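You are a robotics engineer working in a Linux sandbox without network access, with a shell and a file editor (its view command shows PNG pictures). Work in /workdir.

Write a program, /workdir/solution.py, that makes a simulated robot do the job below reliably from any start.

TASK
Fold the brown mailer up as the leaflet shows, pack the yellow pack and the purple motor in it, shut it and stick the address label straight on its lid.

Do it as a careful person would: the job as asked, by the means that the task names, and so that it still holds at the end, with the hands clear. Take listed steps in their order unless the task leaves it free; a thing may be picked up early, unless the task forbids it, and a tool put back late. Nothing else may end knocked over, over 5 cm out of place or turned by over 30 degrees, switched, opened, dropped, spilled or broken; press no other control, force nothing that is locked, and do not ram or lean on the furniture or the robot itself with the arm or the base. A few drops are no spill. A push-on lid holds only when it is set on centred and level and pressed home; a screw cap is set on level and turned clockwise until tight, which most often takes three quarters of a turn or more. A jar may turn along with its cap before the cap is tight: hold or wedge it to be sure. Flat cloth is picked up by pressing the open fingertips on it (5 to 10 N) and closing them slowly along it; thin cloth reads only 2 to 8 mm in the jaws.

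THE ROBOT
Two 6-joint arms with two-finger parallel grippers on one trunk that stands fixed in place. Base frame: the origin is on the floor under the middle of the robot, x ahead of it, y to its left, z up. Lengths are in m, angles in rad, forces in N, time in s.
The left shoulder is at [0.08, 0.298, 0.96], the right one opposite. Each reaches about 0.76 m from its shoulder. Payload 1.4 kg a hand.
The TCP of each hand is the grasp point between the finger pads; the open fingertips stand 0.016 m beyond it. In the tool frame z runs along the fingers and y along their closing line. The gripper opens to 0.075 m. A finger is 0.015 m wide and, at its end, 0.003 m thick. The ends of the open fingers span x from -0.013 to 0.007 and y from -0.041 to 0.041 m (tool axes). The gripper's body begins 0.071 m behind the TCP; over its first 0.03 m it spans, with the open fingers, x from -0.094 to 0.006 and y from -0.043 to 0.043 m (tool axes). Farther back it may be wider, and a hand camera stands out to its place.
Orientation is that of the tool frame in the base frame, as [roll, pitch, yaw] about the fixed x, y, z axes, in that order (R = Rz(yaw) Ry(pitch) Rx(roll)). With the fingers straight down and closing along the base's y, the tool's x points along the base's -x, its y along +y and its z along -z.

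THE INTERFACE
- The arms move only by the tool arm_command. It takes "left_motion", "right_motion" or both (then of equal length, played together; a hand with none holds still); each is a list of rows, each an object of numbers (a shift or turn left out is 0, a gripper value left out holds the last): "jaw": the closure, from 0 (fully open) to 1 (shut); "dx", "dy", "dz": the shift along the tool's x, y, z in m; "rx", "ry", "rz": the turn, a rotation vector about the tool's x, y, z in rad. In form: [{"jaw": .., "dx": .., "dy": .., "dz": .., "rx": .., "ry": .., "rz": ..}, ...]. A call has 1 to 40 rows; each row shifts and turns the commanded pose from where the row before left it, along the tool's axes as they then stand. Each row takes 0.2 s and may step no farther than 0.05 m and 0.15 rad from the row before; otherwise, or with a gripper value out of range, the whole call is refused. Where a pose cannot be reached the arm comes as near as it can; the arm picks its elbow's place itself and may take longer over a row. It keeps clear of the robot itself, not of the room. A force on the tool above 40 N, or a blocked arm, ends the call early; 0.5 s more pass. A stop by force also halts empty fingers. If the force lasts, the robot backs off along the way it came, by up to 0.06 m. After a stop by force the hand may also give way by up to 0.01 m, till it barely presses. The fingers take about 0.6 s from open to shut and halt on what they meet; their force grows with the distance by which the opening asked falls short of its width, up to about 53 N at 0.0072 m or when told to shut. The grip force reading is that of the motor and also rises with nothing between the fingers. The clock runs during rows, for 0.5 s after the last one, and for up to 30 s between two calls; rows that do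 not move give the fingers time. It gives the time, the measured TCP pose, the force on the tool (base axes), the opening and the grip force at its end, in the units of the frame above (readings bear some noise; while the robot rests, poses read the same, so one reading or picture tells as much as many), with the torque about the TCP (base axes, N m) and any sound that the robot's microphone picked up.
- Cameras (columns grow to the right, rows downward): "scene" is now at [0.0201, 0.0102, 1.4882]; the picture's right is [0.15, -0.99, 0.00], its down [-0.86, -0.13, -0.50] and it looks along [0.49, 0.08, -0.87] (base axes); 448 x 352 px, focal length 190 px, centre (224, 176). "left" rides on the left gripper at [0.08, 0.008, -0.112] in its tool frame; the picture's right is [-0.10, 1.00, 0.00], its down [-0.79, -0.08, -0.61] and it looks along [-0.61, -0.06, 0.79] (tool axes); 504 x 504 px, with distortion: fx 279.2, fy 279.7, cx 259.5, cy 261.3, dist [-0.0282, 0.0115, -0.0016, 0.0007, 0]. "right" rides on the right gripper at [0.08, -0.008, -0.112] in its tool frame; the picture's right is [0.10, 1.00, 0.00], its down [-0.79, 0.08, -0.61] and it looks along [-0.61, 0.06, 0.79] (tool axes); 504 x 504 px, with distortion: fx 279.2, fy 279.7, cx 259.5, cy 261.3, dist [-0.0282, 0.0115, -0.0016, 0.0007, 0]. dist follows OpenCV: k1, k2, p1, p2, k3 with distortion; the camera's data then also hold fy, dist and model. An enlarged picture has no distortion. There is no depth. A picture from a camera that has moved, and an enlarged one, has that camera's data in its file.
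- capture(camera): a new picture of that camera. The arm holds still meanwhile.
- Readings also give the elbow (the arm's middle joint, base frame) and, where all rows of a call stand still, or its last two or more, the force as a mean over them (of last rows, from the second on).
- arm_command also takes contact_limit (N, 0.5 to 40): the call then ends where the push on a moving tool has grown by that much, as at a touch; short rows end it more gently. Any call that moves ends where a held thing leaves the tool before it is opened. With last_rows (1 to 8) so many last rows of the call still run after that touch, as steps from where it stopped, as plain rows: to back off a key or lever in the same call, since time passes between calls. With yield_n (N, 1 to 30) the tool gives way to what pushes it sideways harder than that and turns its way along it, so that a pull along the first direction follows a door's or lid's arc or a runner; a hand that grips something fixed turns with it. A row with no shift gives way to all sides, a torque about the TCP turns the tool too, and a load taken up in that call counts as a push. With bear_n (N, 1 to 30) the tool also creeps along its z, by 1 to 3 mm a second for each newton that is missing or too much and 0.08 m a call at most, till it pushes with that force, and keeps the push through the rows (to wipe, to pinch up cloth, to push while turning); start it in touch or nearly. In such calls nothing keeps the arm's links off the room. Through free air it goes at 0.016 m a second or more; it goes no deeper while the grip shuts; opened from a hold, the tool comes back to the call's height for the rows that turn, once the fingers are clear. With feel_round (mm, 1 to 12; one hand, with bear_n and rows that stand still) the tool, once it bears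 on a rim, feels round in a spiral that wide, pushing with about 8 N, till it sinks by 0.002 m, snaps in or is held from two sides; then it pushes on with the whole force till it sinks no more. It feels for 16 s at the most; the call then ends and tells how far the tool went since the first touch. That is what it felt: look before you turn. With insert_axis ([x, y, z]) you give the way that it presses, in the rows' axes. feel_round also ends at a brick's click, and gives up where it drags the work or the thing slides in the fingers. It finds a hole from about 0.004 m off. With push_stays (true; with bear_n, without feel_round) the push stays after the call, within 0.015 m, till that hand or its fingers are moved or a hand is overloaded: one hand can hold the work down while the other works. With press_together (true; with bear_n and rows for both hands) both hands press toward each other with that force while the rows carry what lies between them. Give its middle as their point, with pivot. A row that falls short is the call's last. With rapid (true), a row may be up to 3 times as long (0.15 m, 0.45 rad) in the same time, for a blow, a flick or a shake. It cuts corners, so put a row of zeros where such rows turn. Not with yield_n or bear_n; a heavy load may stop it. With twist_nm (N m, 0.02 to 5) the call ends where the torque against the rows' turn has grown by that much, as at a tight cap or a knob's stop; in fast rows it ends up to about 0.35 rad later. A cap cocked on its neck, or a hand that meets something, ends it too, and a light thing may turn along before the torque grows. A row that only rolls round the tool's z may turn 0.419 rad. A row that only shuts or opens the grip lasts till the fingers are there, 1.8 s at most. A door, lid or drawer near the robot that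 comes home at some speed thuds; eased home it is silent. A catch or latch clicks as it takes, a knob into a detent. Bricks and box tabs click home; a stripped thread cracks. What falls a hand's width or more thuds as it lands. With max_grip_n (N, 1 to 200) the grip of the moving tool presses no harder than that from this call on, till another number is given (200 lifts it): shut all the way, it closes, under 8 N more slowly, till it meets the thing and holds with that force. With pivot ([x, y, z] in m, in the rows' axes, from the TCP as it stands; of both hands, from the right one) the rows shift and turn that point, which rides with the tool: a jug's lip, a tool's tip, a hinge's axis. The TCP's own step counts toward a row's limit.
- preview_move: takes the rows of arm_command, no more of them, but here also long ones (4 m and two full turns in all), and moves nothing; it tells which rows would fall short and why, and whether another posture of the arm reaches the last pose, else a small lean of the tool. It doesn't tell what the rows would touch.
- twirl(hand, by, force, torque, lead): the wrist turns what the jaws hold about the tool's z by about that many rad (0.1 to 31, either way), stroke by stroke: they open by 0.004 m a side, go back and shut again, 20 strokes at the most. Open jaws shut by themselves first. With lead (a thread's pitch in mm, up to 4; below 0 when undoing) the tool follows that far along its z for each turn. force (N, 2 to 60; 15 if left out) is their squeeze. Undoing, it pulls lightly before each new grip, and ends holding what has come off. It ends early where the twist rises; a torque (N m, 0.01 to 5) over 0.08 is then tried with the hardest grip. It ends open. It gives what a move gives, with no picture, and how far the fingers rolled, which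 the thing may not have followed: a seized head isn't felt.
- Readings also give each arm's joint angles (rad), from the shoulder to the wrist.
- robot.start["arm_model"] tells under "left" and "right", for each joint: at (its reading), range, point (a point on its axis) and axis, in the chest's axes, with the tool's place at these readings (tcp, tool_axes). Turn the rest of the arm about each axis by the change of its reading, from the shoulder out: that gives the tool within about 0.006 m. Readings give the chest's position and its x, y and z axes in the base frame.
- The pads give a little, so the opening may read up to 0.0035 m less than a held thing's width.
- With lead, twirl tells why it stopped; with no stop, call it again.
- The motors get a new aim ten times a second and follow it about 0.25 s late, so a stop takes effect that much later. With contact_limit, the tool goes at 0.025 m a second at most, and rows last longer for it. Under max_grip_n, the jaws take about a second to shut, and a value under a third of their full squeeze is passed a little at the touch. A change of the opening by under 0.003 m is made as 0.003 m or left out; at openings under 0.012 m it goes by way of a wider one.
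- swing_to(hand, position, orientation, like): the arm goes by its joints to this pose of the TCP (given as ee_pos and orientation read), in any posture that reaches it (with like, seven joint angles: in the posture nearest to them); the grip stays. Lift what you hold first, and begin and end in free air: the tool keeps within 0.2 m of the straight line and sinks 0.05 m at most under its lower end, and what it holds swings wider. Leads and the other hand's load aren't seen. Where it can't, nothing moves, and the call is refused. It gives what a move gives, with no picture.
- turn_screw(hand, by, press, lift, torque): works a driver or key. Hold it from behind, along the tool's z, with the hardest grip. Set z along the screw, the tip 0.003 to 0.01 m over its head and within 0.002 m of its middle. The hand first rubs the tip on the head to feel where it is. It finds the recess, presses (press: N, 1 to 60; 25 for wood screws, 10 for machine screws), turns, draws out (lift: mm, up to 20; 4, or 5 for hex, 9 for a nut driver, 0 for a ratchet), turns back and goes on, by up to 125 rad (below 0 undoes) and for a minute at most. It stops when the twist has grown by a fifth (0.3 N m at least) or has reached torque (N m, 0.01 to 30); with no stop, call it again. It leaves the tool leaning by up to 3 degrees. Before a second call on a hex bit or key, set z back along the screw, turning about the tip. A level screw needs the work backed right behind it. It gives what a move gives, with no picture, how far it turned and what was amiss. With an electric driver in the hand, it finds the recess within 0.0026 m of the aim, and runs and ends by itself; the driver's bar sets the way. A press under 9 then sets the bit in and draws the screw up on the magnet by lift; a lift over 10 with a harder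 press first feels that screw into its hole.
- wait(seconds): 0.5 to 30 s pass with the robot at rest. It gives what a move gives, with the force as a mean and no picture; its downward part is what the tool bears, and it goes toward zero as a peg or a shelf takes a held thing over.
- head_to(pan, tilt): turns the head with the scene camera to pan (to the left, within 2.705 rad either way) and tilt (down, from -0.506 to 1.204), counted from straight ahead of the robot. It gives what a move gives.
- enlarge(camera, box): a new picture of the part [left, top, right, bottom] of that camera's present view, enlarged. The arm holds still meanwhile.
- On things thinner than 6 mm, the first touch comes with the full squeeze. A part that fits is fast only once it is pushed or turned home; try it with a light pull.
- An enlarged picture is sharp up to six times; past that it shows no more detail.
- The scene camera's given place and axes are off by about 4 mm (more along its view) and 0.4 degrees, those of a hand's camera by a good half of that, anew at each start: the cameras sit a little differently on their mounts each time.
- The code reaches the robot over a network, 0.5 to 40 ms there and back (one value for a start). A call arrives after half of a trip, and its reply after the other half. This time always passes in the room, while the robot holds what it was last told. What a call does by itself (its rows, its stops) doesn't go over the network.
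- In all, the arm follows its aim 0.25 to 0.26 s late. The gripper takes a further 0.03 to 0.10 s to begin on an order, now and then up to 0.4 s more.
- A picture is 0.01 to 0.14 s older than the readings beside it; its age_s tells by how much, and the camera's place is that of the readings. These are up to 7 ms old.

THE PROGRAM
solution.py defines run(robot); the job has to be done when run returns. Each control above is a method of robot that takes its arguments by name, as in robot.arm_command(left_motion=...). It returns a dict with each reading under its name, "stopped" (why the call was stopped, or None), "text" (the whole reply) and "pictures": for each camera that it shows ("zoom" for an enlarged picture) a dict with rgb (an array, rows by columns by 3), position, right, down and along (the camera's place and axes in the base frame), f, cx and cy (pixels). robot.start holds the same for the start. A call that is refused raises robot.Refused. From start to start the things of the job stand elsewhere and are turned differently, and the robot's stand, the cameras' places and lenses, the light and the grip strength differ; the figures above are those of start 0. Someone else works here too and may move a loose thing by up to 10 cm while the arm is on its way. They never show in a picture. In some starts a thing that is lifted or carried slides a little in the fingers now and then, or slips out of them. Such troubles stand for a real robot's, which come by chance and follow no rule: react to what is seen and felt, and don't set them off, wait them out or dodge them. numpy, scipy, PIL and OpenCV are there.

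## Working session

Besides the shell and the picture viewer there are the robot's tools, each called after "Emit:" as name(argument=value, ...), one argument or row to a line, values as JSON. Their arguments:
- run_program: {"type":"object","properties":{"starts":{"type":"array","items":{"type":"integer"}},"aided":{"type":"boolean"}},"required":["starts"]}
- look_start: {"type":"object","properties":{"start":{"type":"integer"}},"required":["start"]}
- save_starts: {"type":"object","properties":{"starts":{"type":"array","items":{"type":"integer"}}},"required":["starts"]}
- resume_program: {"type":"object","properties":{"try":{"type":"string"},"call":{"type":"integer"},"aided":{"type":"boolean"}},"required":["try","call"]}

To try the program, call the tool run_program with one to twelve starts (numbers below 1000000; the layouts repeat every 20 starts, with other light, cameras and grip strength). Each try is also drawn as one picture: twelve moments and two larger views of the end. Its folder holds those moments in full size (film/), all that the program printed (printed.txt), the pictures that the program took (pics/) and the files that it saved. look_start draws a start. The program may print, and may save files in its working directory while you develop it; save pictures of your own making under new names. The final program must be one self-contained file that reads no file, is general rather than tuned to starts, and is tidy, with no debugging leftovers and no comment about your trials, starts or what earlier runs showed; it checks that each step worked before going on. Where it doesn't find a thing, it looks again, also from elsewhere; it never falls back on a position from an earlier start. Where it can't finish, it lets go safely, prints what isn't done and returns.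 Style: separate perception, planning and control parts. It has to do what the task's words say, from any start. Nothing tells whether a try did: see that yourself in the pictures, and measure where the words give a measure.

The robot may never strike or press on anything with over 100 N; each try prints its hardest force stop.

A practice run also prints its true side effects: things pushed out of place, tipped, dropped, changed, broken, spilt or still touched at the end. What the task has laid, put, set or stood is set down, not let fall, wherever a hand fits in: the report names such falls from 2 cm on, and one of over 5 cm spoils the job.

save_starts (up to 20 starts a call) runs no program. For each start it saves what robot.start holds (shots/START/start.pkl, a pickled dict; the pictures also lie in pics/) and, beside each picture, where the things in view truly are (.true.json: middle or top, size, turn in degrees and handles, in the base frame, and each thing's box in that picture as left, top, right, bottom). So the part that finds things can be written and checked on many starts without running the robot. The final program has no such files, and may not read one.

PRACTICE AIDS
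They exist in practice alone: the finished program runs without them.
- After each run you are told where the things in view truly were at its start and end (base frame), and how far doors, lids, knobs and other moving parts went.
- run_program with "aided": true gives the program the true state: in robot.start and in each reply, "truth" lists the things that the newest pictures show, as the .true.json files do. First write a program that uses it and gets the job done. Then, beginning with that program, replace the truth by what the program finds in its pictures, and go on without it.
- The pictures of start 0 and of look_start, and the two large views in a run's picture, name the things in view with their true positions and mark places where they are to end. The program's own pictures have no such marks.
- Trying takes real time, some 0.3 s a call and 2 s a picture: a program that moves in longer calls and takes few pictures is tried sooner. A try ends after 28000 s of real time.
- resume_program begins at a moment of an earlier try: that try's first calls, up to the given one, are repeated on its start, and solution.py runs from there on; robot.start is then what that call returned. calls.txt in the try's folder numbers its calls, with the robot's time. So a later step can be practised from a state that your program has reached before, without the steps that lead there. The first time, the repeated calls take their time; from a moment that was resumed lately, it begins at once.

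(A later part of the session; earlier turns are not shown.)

```bash
cd /workdir && ls && wc -l src/*.py && cat solution.py && cat dev.py
```

```text
allplan.py
cal3.pkl
cal9.pkl
dev.py
devjob.py
dry.py
e1.py
ed.py
errors72.pkl
exp.py
kin.py
last.sh
lg.sh
log.txt
mont.py
o3.py
o4.py
o5.py
o6.py
o7.py
old
ov.sh
pics
pv.py
replan.py
runs
shots
sol_dev.py
sol_main.py
solution.py
src
src_v1
src_v2
src_v3
st.sh
start0
t2.py
t3.py
t4.py
t5.py
t6.py
t7.py
t8.py
t9.py
tl.py
top.py
tv.py
v
vis0.py
vt.py
why.py
zm.py
   148 src/a_geom.py
   123 src/b_arm.py
    63 src/c_box.py
   356 src/d_see.py
   216 src/e_clear.py
   239 src/f_plan.py
    97 src/g_moves.py
   239 src/h_ctrl.py
   730 src/i_steps.py
   280 src/j_job.py
  2491 total
exec(open('/workdir/dev.py').read())
Job.stop=staticmethod(lambda j,key: j.attempt>=3 or j.hands.reading['t']>1700)
def run(robot):
    if int(robot.start['left_ee_pos'][0]*1e4)%2:
        sh=Job.stroke_home
        def stroke_home(s,hand,tag,home,inward):
            if tag=='R' and not s.attempt: log('  SKIPPED STROKE'); s.done-={'seatedL','seatedR'}
            else: sh(s,hand,tag,home,inward)
        Job.stroke_home=stroke_home
    dev_run(robot)
import pickle,time,os,glob,json,sys,types,traceback
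sys.path.insert(0,"/workdir")
os.environ.setdefault('OMP_NUM_THREADS','1'); os.environ.setdefault('OPENBLAS_NUM_THREADS','1')
sol=sys.modules['sol']=types.ModuleType('sol')
for f in sorted(glob.glob(os.environ.get('SRC','/workdir/src')+'/[a-z]_*.py'))+['/workdir/devjob.py']: exec(compile(open(f).read(),f,'exec'),vars(sol))
globals().update({k:v for k,v in vars(sol).items() if not k.startswith('__')})
cv2.setNumThreads(1)
```

```bash
cd /workdir && cat src/j_job.py && cat devjob.py && nproc && free -g
```

```text
# ======================================================================================
# The job as a whole
# ======================================================================================
BENCH_HEIGHT = 0.75        # only a first guess: the size of the blank in the picture gives the true one
WITHIN_REACH = block((0.17, -0.55, BENCH_HEIGHT), (0.85, 0.62, BENCH_HEIGHT))
HEAD_TURNS = ((0.0, 1.05), (0.35, 0.95), (-0.3, 0.95))
MOST_ATTEMPTS = 5


class Job(Steps):
    """Looks, does the first step that is not yet done, and looks again."""

    def __init__(self, robot):
        self.arms = {hand: Arm(robot.start, hand) for hand in HANDS}
        self.hands = Hands(robot, self.arms)
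        self.eyes = Eyes(self.hands)
        self.scene = Scene(pose([0.4, 0, BENCH_HEIGHT]), {}, {}, BENCH_HEIGHT)
        self.attempt, self.attempts, self.relocations, self.hints = 0, Counter(), Counter(), {}
        self.done, self.script, self.label = set(), None, None

    # ---- getting ready ---------------------------------------------------------------
    def aside(self, hand):
        return Way(pose([0.26, 0.56 if hand == "left" else -0.48, BENCH_HEIGHT + 0.21], DOWN), 0.02)

    def clear_view(self):
        away = {hand: self.aside(hand) for hand in HANDS if np.linalg.norm((self.hands.pose(hand) - self.aside(hand).T)[:3, 3]) > 0.05}
        if away:
            self.hands.travel(away, self.scene)
        for hand in HANDS:
            self.hands.make_sure(hand)

    def prepare(self):
        """Finds everything and calibrates the hands on the blank, which has to lie still meanwhile."""
        calibrated = set()
        for pan, tilt in HEAD_TURNS:
            try:
                self.clear_view()
                if not calibrated:
                    self.survey()
                for hand in 2 * HANDS:
                    if hand not in calibrated and self.calibrate(hand) & self.lay_still():
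                        calibrated.add(hand)
                if len(calibrated) == 2:
                    return
            except Trouble as trouble:
                self.noticed(trouble)
                self.eyes.turn_head(pan, tilt)
        raise Trouble("the flat mailer was not found")

    def lay_still(self):
        """Whether the flat blank still lies where it was found."""
        before = self.scene
        self.look()
        box = self.scene.laid_flat().box
        still = np.abs(apply(box, EDGE_POINT) - apply(before.box, EDGE_POINT)).max() < 0.003
        self.scene = self.scene.but(before.box if still else box, **before.angles)
        return still

    def survey(self):
        """Finds the board and the flat blank, which also shows how the head's camera is tilted."""
        self.eyes.board = None
        self.eyes.board = find_board(self.eyes.zoom(WITHIN_REACH, 0), BENCH_HEIGHT)
        if self.eyes.board is None:
            raise Trouble("the board is not in sight")
        overview = self.eyes.zoom(self.eyes.board, 0.03)
        box = mailer_at(centred(overview, varied(state_of(self.scene), ["yaw"], np.arange(0, 360, 6)), BENCH_HEIGHT)[None], BENCH_HEIGHT)[0][0]
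        view = self.eyes.zoom(apply(box, EDGE_POINT), 0.04)
        box = box @ twist(fit_blank(view, lambda x: box @ twist(x), np.array([0.015, 0.015, 0.01, 0.015, 0.015, 0.06]), 24))
        floor = box[2, 3]
        level = pose(box[:3, 3], rot(Z * yaw_of(box)))
        self.eyes.mount = self.eyes.mount @ inv(view.T) @ level @ inv(box) @ view.T
        overview.T = level @ inv(box) @ overview.T
        self.eyes.board = find_board(overview, floor)
        self.scene = Scene(level, {}, {}, floor, self.eyes.board)
        for name in SIZES:
            self.find(name, overview)

    def calibrate(self, hand):
        """Shows the blank to a hand's camera from several postures, to learn where that hand truly is."""
        arm, taken, sights = self.arms[hand], [], []

        def sighted(q, view, camera, reach):
            tool = arm.true_pose(q) @ arm.mount
            view.T = tool @ camera
            with suppress(Trouble):
                x = fit_blank(view, lambda x: tool @ inv(twist(x)) @ inv(tool) @ self.scene.box, np.repeat([0.02, 0.07], 3), reach)
                return [(q, tool @ twist(x))]
            return []

        for q in viewpoints(arm, self.scene, self.hands.limb(other_than(hand)), *self.eyes.from_hand(hand)):
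            with suppress(NoRoom):
                self.hands.travel({hand: Way(arm.true_pose(q))}, self.scene)
                self.hands.wait(0.5)
                taken.append((arm.solve(self.hands.pose_as_read(hand)), *self.eyes.from_hand(hand)))
                sights += sighted(*taken[-1], 16 if len(sights) > 1 else 48)
                if sights:
                    arm.calibrate(*zip(*sights))
        sights = [sight for shot in taken for sight in sighted(*shot, 16)]
        return len(sights) >= 5 and arm.calibrate(*zip(*sights)) < 0.003

    # ---- looking ---------------------------------------------------------------------
    def doubts(self, worked):
        """How far each part of the mailer's state may well differ from what is expected after work on these folds."""
        doubt = {**dict.fromkeys(FOLDS, 4.0), "x": 0.01, "y": 0.01, "yaw": 5, "lid": 0.5, "tuck": 1.0}
        doubt["tip"] = 0.3 if "back" in self.done else 15
        if "L" in self.done and "R" in self.done:
            doubt.update({name: 0.3 for name in FOLDS if "ear" in name}, front=1, back=1, lid=2, tuck=4)
        return {**doubt, **dict.fromkeys(worked, 20.0)}

    def view_mailer(self):
        P = np.vstack(list(self.scene.points.values()))
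        return self.eyes.zoom(np.vstack([P, P.mean(0) + 0.15 * (X + Y), P.mean(0) - 0.15 * (X + Y)]), 0.05)

    def look(self, worked=(), or_else=()):
        """Brings the scene up to date, starting from what is expected or else from these scenes."""
        self.clear_view()
        for _ in range(2):
            before, view = self.scene, self.view_mailer()
            seen = max((follow_mailer(view, scene, self.doubts(worked)) for scene in (before, *or_else)), key=lambda found: found[1])[0]
            self.scene = before.with_mailer_moved(seen.box @ inv(before.box)).but(**seen.angles)
            if np.linalg.norm((seen.box - before.box)[:2, 3]) < 0.04:
                break
        outside = [name for name in SIZES if not (self.scene.holds(name) and (self.scene.angles["lid"] > 30 or self.find(name, view)))]
        overview = self.eyes.zoom(self.scene.board, 0.03)
        for name in outside:
            self.find(name, overview)
        if self.scene.angles["lid"] > 60:
            lid = apply(self.scene.panel("lid"), PANEL_CORNERS["lid"])
            self.label = find_label(view, lid[:, 2].mean() + CARD / 2, lid, False)

    def find(self, name, view):
        if name == "feeder":
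            T = None if "label" in self.done else find_label(view, self.scene.floor - CARD / 2 - FEEDER_BODY[:, 2].min(), self.scene.board)
            T = T if T is None else T @ inv(LABEL_ON_FEEDER)
        else:
            T = find_item(view, name, self.scene)
        if T is not None:
            self.scene = self.scene.placed(name, T)
        return T is not None

    def find_closely(self, name):
        """Looks at a thing from near by; where it does not show, from other places too."""
        for turn in (None, *HEAD_TURNS):
            if name in self.scene.blocks and self.find(name, self.eyes.zoom(self.scene.blocks[name][0][None, :3, 3], 0.09)):
                return
            if turn:
                self.eyes.turn_head(*turn)
            self.find(name, self.eyes.zoom(self.scene.board, 0.1))
        raise Trouble(f"the {name} is not in sight")

    def check_unmoved(self):
        """With the hands near: the board must not show where the mailer should be."""
        view = self.view_mailer()
        inside = (cv2.erode(np.uint8(mailer_mask(view, self.scene)), np.ones((11, 11))) > 0) & ~view.hidden
        self.bare = (view.green & inside).sum() / (inside.sum() + 1000)
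        if self.bare > 0.04:
            raise Postponed("the mailer has been moved")

    def confirm(self, hand, name, T):
        """Just before the grip: the hand's camera must show the thing where it is expected."""
        view, size = self.eyes.from_hand(hand)[0], SIZES[name]
        corners, colour = {"pack": (block(-size / 2, size / 2), view.yellow), "motor": (MOTOR_BODY, view.purple),
                           "feeder": (apply(LABEL_ON_FEEDER, LABEL), view.white)}[name]
        expected = paint(colour.shape, [view.pixels(apply(T, corners))]) * ~view.hidden
        patches = blobs(colour & (cv2.dilate(expected, np.ones((25, 25))) > 0), 20)
        shown = paint(colour.shape, [np.vstack(patches)] if patches else [])
        self.bare = 1 - (shown * expected).sum() / (expected.sum() + 1)
        if self.bare > 0.35 + 0.1 * self.attempt:
            raise Postponed(f"the {name} has been moved")

    # ---- what comes next -------------------------------------------------------------
    def rolled(self, tag):
        return sum(self.scene.angles[part + tag] for part in SIDE_PARTS) > 235 and self.scene.angles["outer" + tag] > 80

    def packed(self, name):
        """Whether an item lies in the mailer, so near its place that the other one and the lid's wings fit in."""
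        if not self.scene.holds(name):
            return False
        low, high = ITEMS[name]["span"] + 0.003 * max(self.attempts["pack", (name,)] - 1, 0) * np.array([-1, 1])
        return self.scene.angles["wingL"] > 45 or low < apply(inv(self.scene.box), self.scene.blocks[name][0][:3, 3])[0] < high

    def next_fold(self):
        """The next step on the walls, its arguments and the folds that it works on; None when they stand."""
        angles, open_sides = self.scene.angles, [tag for tag in "LR" if not self.rolled(tag)]
        self.done -= {*open_sides, *["seated" + tag for tag in open_sides]}
        if len(open_sides) == 2:
            if angles["back"] > 86 - 4 * self.attempts["crease_back", ()]:
                self.done.add("back")
            if angles["front"] < 33 or angles["back"] < 27:
                return self.begin, (), ("front", "back")
            if angles["front"] < (50 if "back" in self.done and self.attempts["crease_front", ()] else 70):
                return self.crease_front, (), ("front", "front_earL", "front_earR")
            if "back" not in self.done:
                return self.crease_back, (), ("back", "back_earL", "back_earR")
        for wall in ("back", "front"):
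            for tag in open_sides:
                if angles[wall + "_ear" + tag] < (80 if self.attempts["fold_ear", (wall, tag)] < 2 and angles["outer" + tag] < 20 else 72):
                    if wall == "back" and len(open_sides) == 2 and angles["back"] > 78 + 3 * self.attempts["set_back_wall", (68,)]:
                        return self.set_back_wall, (68,), ("back",)
                    return self.fold_ear, (wall, tag), (wall + "_ear" + tag, "back", "front")
        for tag in "LR":
            if len(open_sides) == 2 and abs(angles["back"] - 88) > 2 + self.attempts["set_back_wall", (87,)]:
                return self.set_back_wall, (87,), ("back",)
            loose = tag not in self.done and self.done >= {"seatedL", "seatedR"} and self.attempts["roll_side", (tag,)] < 3
            if tag in open_sides or loose:
                return self.roll_side, (tag,), [part + tag for part in SIDE_PARTS]
            if "seated" + tag not in self.done:
                return self.seat_side, (tag,), ()

    def next_step(self):
        angles = self.scene.angles
        if angles["lid"] < 84:
            if self.next_fold():
                return self.next_fold()
            for name in ITEMS:
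                if not self.packed(name):
                    return self.pack, (name,), ()
            for tag in "LR":
                if angles["wing" + tag] < 88:
                    return self.fold_wing, (tag,), ("wing" + tag,)
            if angles["tuck"] < 40:
                return self.fold_tuck, (), ("tuck",)
            return self.shut_lid, (), ("lid", "tuck")
        if self.label is None:
            return self.stick_label, (), ()
        if "smoothed" not in self.done:
            return self.smooth_label, (), ()

    def begin(self):
        """Raises the front wall; if it lies out of reach, the blank is turned first."""
        try:
            self.raise_front()
        except NoRoom:
            self.turn_blank()
            raise Postponed

    def work(self):
        while self.next_step():
            step, arguments, worked = self.next_step()
            key = step.__name__, arguments
            self.attempt, self.script, undone = int(self.attempts[key]), None, [self.scene]
            self.starting(key)
            if self.attempt >= MOST_ATTEMPTS:
                raise Trouble("the step " + key[0].replace("_", " ") + " fails again and again")
            try:
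                step(*arguments)
                self.attempts[key], undone = self.attempts[key] + 1, []
            except Trouble as trouble:
                self.noticed(trouble)
                self.attempts[key] += 0.25 if isinstance(trouble, Postponed) else 1
                self.let_go()
            try:
                self.look(worked, undone if self.script else ())
            except Trouble as trouble:
                self.noticed(trouble)
                self.let_go()
                self.look(FOLDS)

    def let_go(self):
        """Eases off, opens the jaws and draws the hands back, the one that holds the mailer last."""
        for hand in sorted(HANDS, key=lambda hand: self.script is None or hand != self.script.hand):
            here = Way(self.hands.pose(hand), min(self.hands.opening(hand) + 0.025, FULL_OPENING))
            near = self.scene.room(self.hands.limb(hand), tips_may_touch=False)[0] < 0.012 or here.T[2, 3] < self.scene.floor + 0.04
            for w in (here, here.backed(0.04).moved(0.005 * Z), here.backed(0.08).moved(0.02 * Z))[:3 if near else 1]:
                with suppress(Trouble):
                    self.hands.go(hand, w, step=0.012)
            with suppress(Trouble):
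                self.hands.go(hand, self.hands.way[hand], max_grip_n=200)


def run(robot):
    job = Job(robot)
    try:
        job.prepare()
        job.work()
    except Trouble as trouble:
        job.let_go()
        print("Not done:", trouble)
import pickle,time,os,glob,json,sys,traceback
np.set_printoptions(precision=4,suppress=True,linewidth=200)
deg=np.degrees
def cached_arms(n):
    st=pickle.load(open(f'/workdir/shots/{n}/start.pkl','rb')); A={h:Arm(st,h) for h in HANDS}
    return st,A
def from_truth(truth,S=None):
    S=Scene(np.eye(4),{},{},0.7505) if S is None else S.but()
    for t in truth or []:
        nm=t['name']
        if nm=='brown mailer': S.box=pose([t['centre'][0],t['centre'][1],0.7505],rot(Z*rad(t['yaw']))); S.tilt=t['tilt']; S.z=t['centre'][2]; S.box=pose(t['centre'],S.box[:3,:3]@rot(-X*rad(t['tilt']))) if t['tilt']>1 else S.box
        elif nm in('yellow pack','purple motor'): S.blocks[nm.split()[1]]=(pose(t['centre'],rot(Z*rad(t['yaw']))),np.array(t['size']))
        elif nm=='address label' and 'feeder' not in S.blocks: S.blocks['feeder']=(pose([t['centre'][0]+0.031,t['centre'][1],0.787],rot(-Z*np.pi/2)),SIZES['feeder'])
        elif 'now' in t and nm.startswith('brown mailer'):
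            w=nm.split()[2:]; sd={'left':'L','right':'R'}.get(w[0],''); n=' '.join(w[1:] if sd else w)
            S.angles[{'front wall':'front','back wall':'back','tuck flap':'tuck','outer wall':'outer','wall top':'top','inner wall':'inner','lid wing':'wing'}.get(n,n).replace(' ','_')+sd]=t['now']
    T={t['name'][13:]:t for t in truth or [] if 'pivot' in t and t['name'].startswith('brown mailer')}; B=inv(S.box)
    def axis_angle(part):
        for sd,sg in (('left',1),('right',-1)):
            if sd+' '+part in T: a=sg*B[:3,:3]@T[sd+' '+part]['axis']; return a
    a=axis_angle('back ear')
    if 'back wall' not in T and a is not None: S.angles['back']=deg(np.arctan2(a[2],a[1]))
    a=axis_angle('front ear')
    if 'front wall' not in T and a is not None: S.angles['front']=deg(np.arctan2(-a[2],a[1]))
    a=axis_angle('lid wing')
    if 'lid' not in T and a is not None: S.angles['lid']=(deg(np.arctan2(a[2],a[1]))-S.angles['back']+90)%360-90
    for sd,sg in (('left',-1),('right',1)):
        tag=sd[0].upper()
        if sd+' outer wall' not in T and sd+' wall top' in T: p=apply(B,T[sd+' wall top']['pivot']); S.angles['outer'+tag]=deg(np.arctan2(p[2],sg*p[0]-0.083))
    return S
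def true_state(truth):
    """state vector with nan for what the truth leaves out"""
    S=from_truth(truth,Scene(np.eye(4)*np.nan,dict.fromkeys(HINGES,np.nan),{},0.7505))
    w=[t for t in truth if 'lid wing' in t['name']]
    if w and np.isnan(S.angles['back']):
        B=inv(S.box); a=B[:3,:3]@w[0]['axis']*(1 if 'left' in w[0]['name'] else -1); p=apply(B,w[0]['pivot'])-BACK_CREASE-0.0497*unit(a); tot=deg(np.arctan2(a[2],a[1]))%360
        b=deg(np.arctan2(p[2],p[1])); tot-=360*(tot>300)
        if abs(b-tot)<4: p=apply(B,w[0]['pivot'])-BACK_CREASE; b=tot=deg(np.arctan2(p[2],p[1]))
        S.angles.update(back=b,lid=tot-b)
    return state_of(S)
def start_scene(n):
    S=None
    for f in glob.glob(f'/workdir/shots/{n}/pics/*.true.json'):
        d=json.load(open(f)); S=from_truth(d if isinstance(d,list) else d.get('things',d),S)
    f=S.blocks['feeder'][0][:3,3]; S.board=np.array([f[0]-0.031+0.072,f[1]+0.315,.7505])+np.array([[-.21,-.43,0],[.21,-.43,0],[.21,.43,0],[-.21,.43,0]])
    return S
def fmt(d): return ' '.join('%s=%.3g'%kv for kv in d.items())
def log(*a):
    if 'DRY' in os.environ: print(*a)
    else:
        with open('log.txt','a') as f: print(*a,file=f)
_Hands=Hands
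class Hands(_Hands):
    n=0; truth=None; unsure=set()
    def call(s,c,**a):
        r=_Hands.call(s,c,**a); s.n+=1; s.truth=r.get('truth',s.truth)
        odd=[l for l in r['text'].split('\n') if l and not l.startswith(('t:','left_','right_','chest','head','truth','stops so far','left joints allow','right joints allow'))]
        if odd and c in('arm_command','wait'): log('   TEXT',s.n,c,str(odd)[:250])
        if c in('enlarge','capture') and 'DRY' not in os.environ:
            p=dict(next(iter(r['pictures'].values()))); p['rgb']=cv2.imencode('.png',p['rgb'])[1]
            pickle.dump((p,{k:v for k,v in s.reading.items() if k not in('pictures','truth')},s.truth,a),open('p_%03d.pkl'%s.n,'wb'))
        return r
    def __getstate__(s): return {**{k:v for k,v in vars(s).items() if k!='robot'},'reading':{k:v for k,v in s.reading.items() if k!='pictures'}}
def load_pic(f):
    p,reading,truth,a=pickle.load(open(f,'rb')); p['rgb']=cv2.imdecode(p['rgb'],1); return p,reading,truth,a
Eyes.__getstate__=lambda s:{**vars(s),'whole':slim(s.whole)}
def slim(v):
    w=View.__new__(View); vars(w).update({k:x for k,x in vars(v).items() if np.size(x)<100}); return w
_route=route
def route(*a,**k):
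    t=time.process_time(); r=_route(*a,**k)
    if time.process_time()-t>1 or r is None: log('   route',a[0].hand,r and len(r),'%.1fs'%(time.process_time()-t))
    return r
def short(n): return n.replace('front_ear','fe').replace('back_ear','be')
def brief(x,t=None):
    o=['%.0f %.0f %.1f'%(x[0]*1e3,x[1]*1e3,x[2])]
    for k in range(3,len(STATE)):
        bad=t is not None and abs(x[k]-t[k])>(2.5 if STATE[k] in('back','front','lid') else 6)
        if abs(x[k])>4 or bad: o.append('%s=%.0f'%(short(STATE[k]),x[k])+('(!%.0f)'%t[k] if bad else ''))
    return ' '.join(o)
class Stop(BaseException): pass
_Job=Job
class Job(_Job):
    stop=staticmethod(lambda j,key:False); film=(); W=np.eye(4); key=('',()); cpu=0
    def chosen(s,what,p,elsewhere):
        log('  plan',what,p.hand,fmt(p.values),'room %.0f cost %.0f'%(p.room*1e3,p.cost*1e3),'%.0fs'%(time.process_time()-s.cpu),'ELSEWHERE '+brief(state_of(s.scene.but(p.move@s.scene.box)))[:16] if elsewhere else ''); s.cpu=time.process_time(); return p
    def noticed(s,t): log('  TROUBLE',type(t).__name__,t)
    def starting(s,key):
        s.key=key; s.cpu=time.process_time(); log('STEP',key[0],*key[1],'try',s.attempt,'call',s.hands.n,'t=%.0f'%s.hands.reading['t'])
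        pickle.dump(s,open('mark_%03d_%.2f.pkl'%(s.hands.n,s.hands.reading['t']),'wb'))
        if Job.stop(s,key): raise Stop
    trace=()
    def perform(s,script):
        if s.key[0] in Job.trace:
            for st in script.stages[1:]:
                if st.step and st.pause is None and st.weighed and not st.free: st.pause=0
        _Job.perform(s,script)
    def truly(s):
        return true_state(s.hands.truth) if s.hands.truth else None
    def note(s,stage):
        h=s.hands; k=next((k for k,x in enumerate(s.script.stages) if x is stage),stage)
        if s.key[0] in Job.film: s.view_mailer()
        t=s.truly()
        log('    ',k,'c%d'%h.n,*['%s o%.0f e%s F%s'%(a[0],h.opening(a)*1e3,np.int32((h.miss(a)*1e3).round()).tolist(),np.int32(np.round(h.reading[a+'_wrist_force'])).tolist()) for a in s.script.ways],'|',brief(t) if t is not None else '')
    def things(s):
        S=from_truth(s.hands.truth); o=[]
        for n,(T,_) in s.scene.blocks.items():
            B=inv(s.scene.box) if s.scene.holds(n) else np.eye(4); o.append('%s%s %.0f %.0f %.0f'%(n,'IN'*int(s.scene.holds(n)),*(B@T)[:2,3]*1e3,deg(yaw_of(B@T))))
            if n in S.blocks: e=(s.W@T-S.blocks[n][0])[:2,3]*1e3; o.append('(%.0f %.0f %.0f)'%(*e,(deg(yaw_of(s.W@T@inv(S.blocks[n][0])))+90)%(180 if n=='pack' else 360)-90))
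        return ' '.join(o)
    def survey(s):
        _Job.survey(s)
        if s.hands.truth: s.W=from_truth(s.hands.truth).box@inv(s.scene.box)
    def calibrate(s,hand):
        ok=_Job.calibrate(s,hand); x=s.arms[hand].errors; log('cal',hand,ok,deg(x[:6]).round(1),(x[6:9]*1e3).round(),(x[12:15]*1e3).round()); return ok
    def view_mailer(s):
        v=_Job.view_mailer(s); s.seen=s.truly(); s.pic=s.hands.n; return v
    def look(s,worked=(),or_else=()):
        if 'DRY' not in os.environ: s.clear_view(); pickle.dump((s.scene,s.doubts(worked),*or_else),open('before_%03d.pkl'%(s.hands.n+1),'wb'))
        _Job.look(s,worked,or_else); t=s.seen; x=state_of(s.scene); e='' if t is None else (state_of(s.scene.but(s.W@s.scene.box))-t)[:3]*[1e3,1e3,1]
        log('  look p%d'%s.pic,brief(x,t),'ERR %s'%e.round() if len(e) and abs(e).max()>2.5 else '','|',s.things())
        if s.label is not None: L=inv(s.scene.box)@s.label; log('  label',(L[:3,3]*1e3).round(),'%.1f'%deg(yaw_of(L)))
    def find_closely(s,name): _Job.find_closely(s,name); log('  close p%d'%s.hands.n,s.things())
    def check_unmoved(s):
        try: _Job.check_unmoved(s)
        finally:
            if s.bare>.005: log('  bare %.3f p%d'%(s.bare,s.hands.n))
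    def confirm(s,*a):
        try: _Job.confirm(s,*a)
        finally: log('  confirm %.2f p%d'%(s.bare,s.hands.n))
    def __getstate__(s): return {**vars(s),'script':None}
Scene.__getstate__=lambda s:{k:v for k,v in vars(s).items() if k in('box','angles','blocks','floor','board')}
def dev_run(robot,first=None):
    j=None
    try:
        if robot.start['t']>0:
            js=[pickle.load(open(f,'rb')) for f in sorted(glob.glob('/workdir/runs/0[7-9][0-9]_*/mark_*.pkl')+glob.glob('/workdir/runs/1*/mark_*.pkl'),reverse=True) if -0.01<robot.start['t']-float(f.split('_')[-1][:-4])<12 and f>'/workdir/runs/076']
            j=min(js,key=lambda j:round(sum(np.abs(np.array(j.hands.reading[h+'_ee_pos'])-robot.start[h+'_ee_pos']).sum() for h in HANDS),3)); j.hands.robot=robot
            if first: first(j)
        else: j=Job(robot); j.prepare()
        j.work(); end='DONE'
    except Stop: end='STOP'
    except Trouble as e: end='GAVE UP %s'%e
    except Exception: log(traceback.format_exc()); end='EXC'
    log(end,j.key,'t=%.0f cpu=%.0f'%(j.hands.reading['t'],time.process_time())); print(end,j.key)
2
               total        used        free      shared  buff/cache   available
Mem:               3           0           3           0           0           3
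Swap:              0           0           0
```

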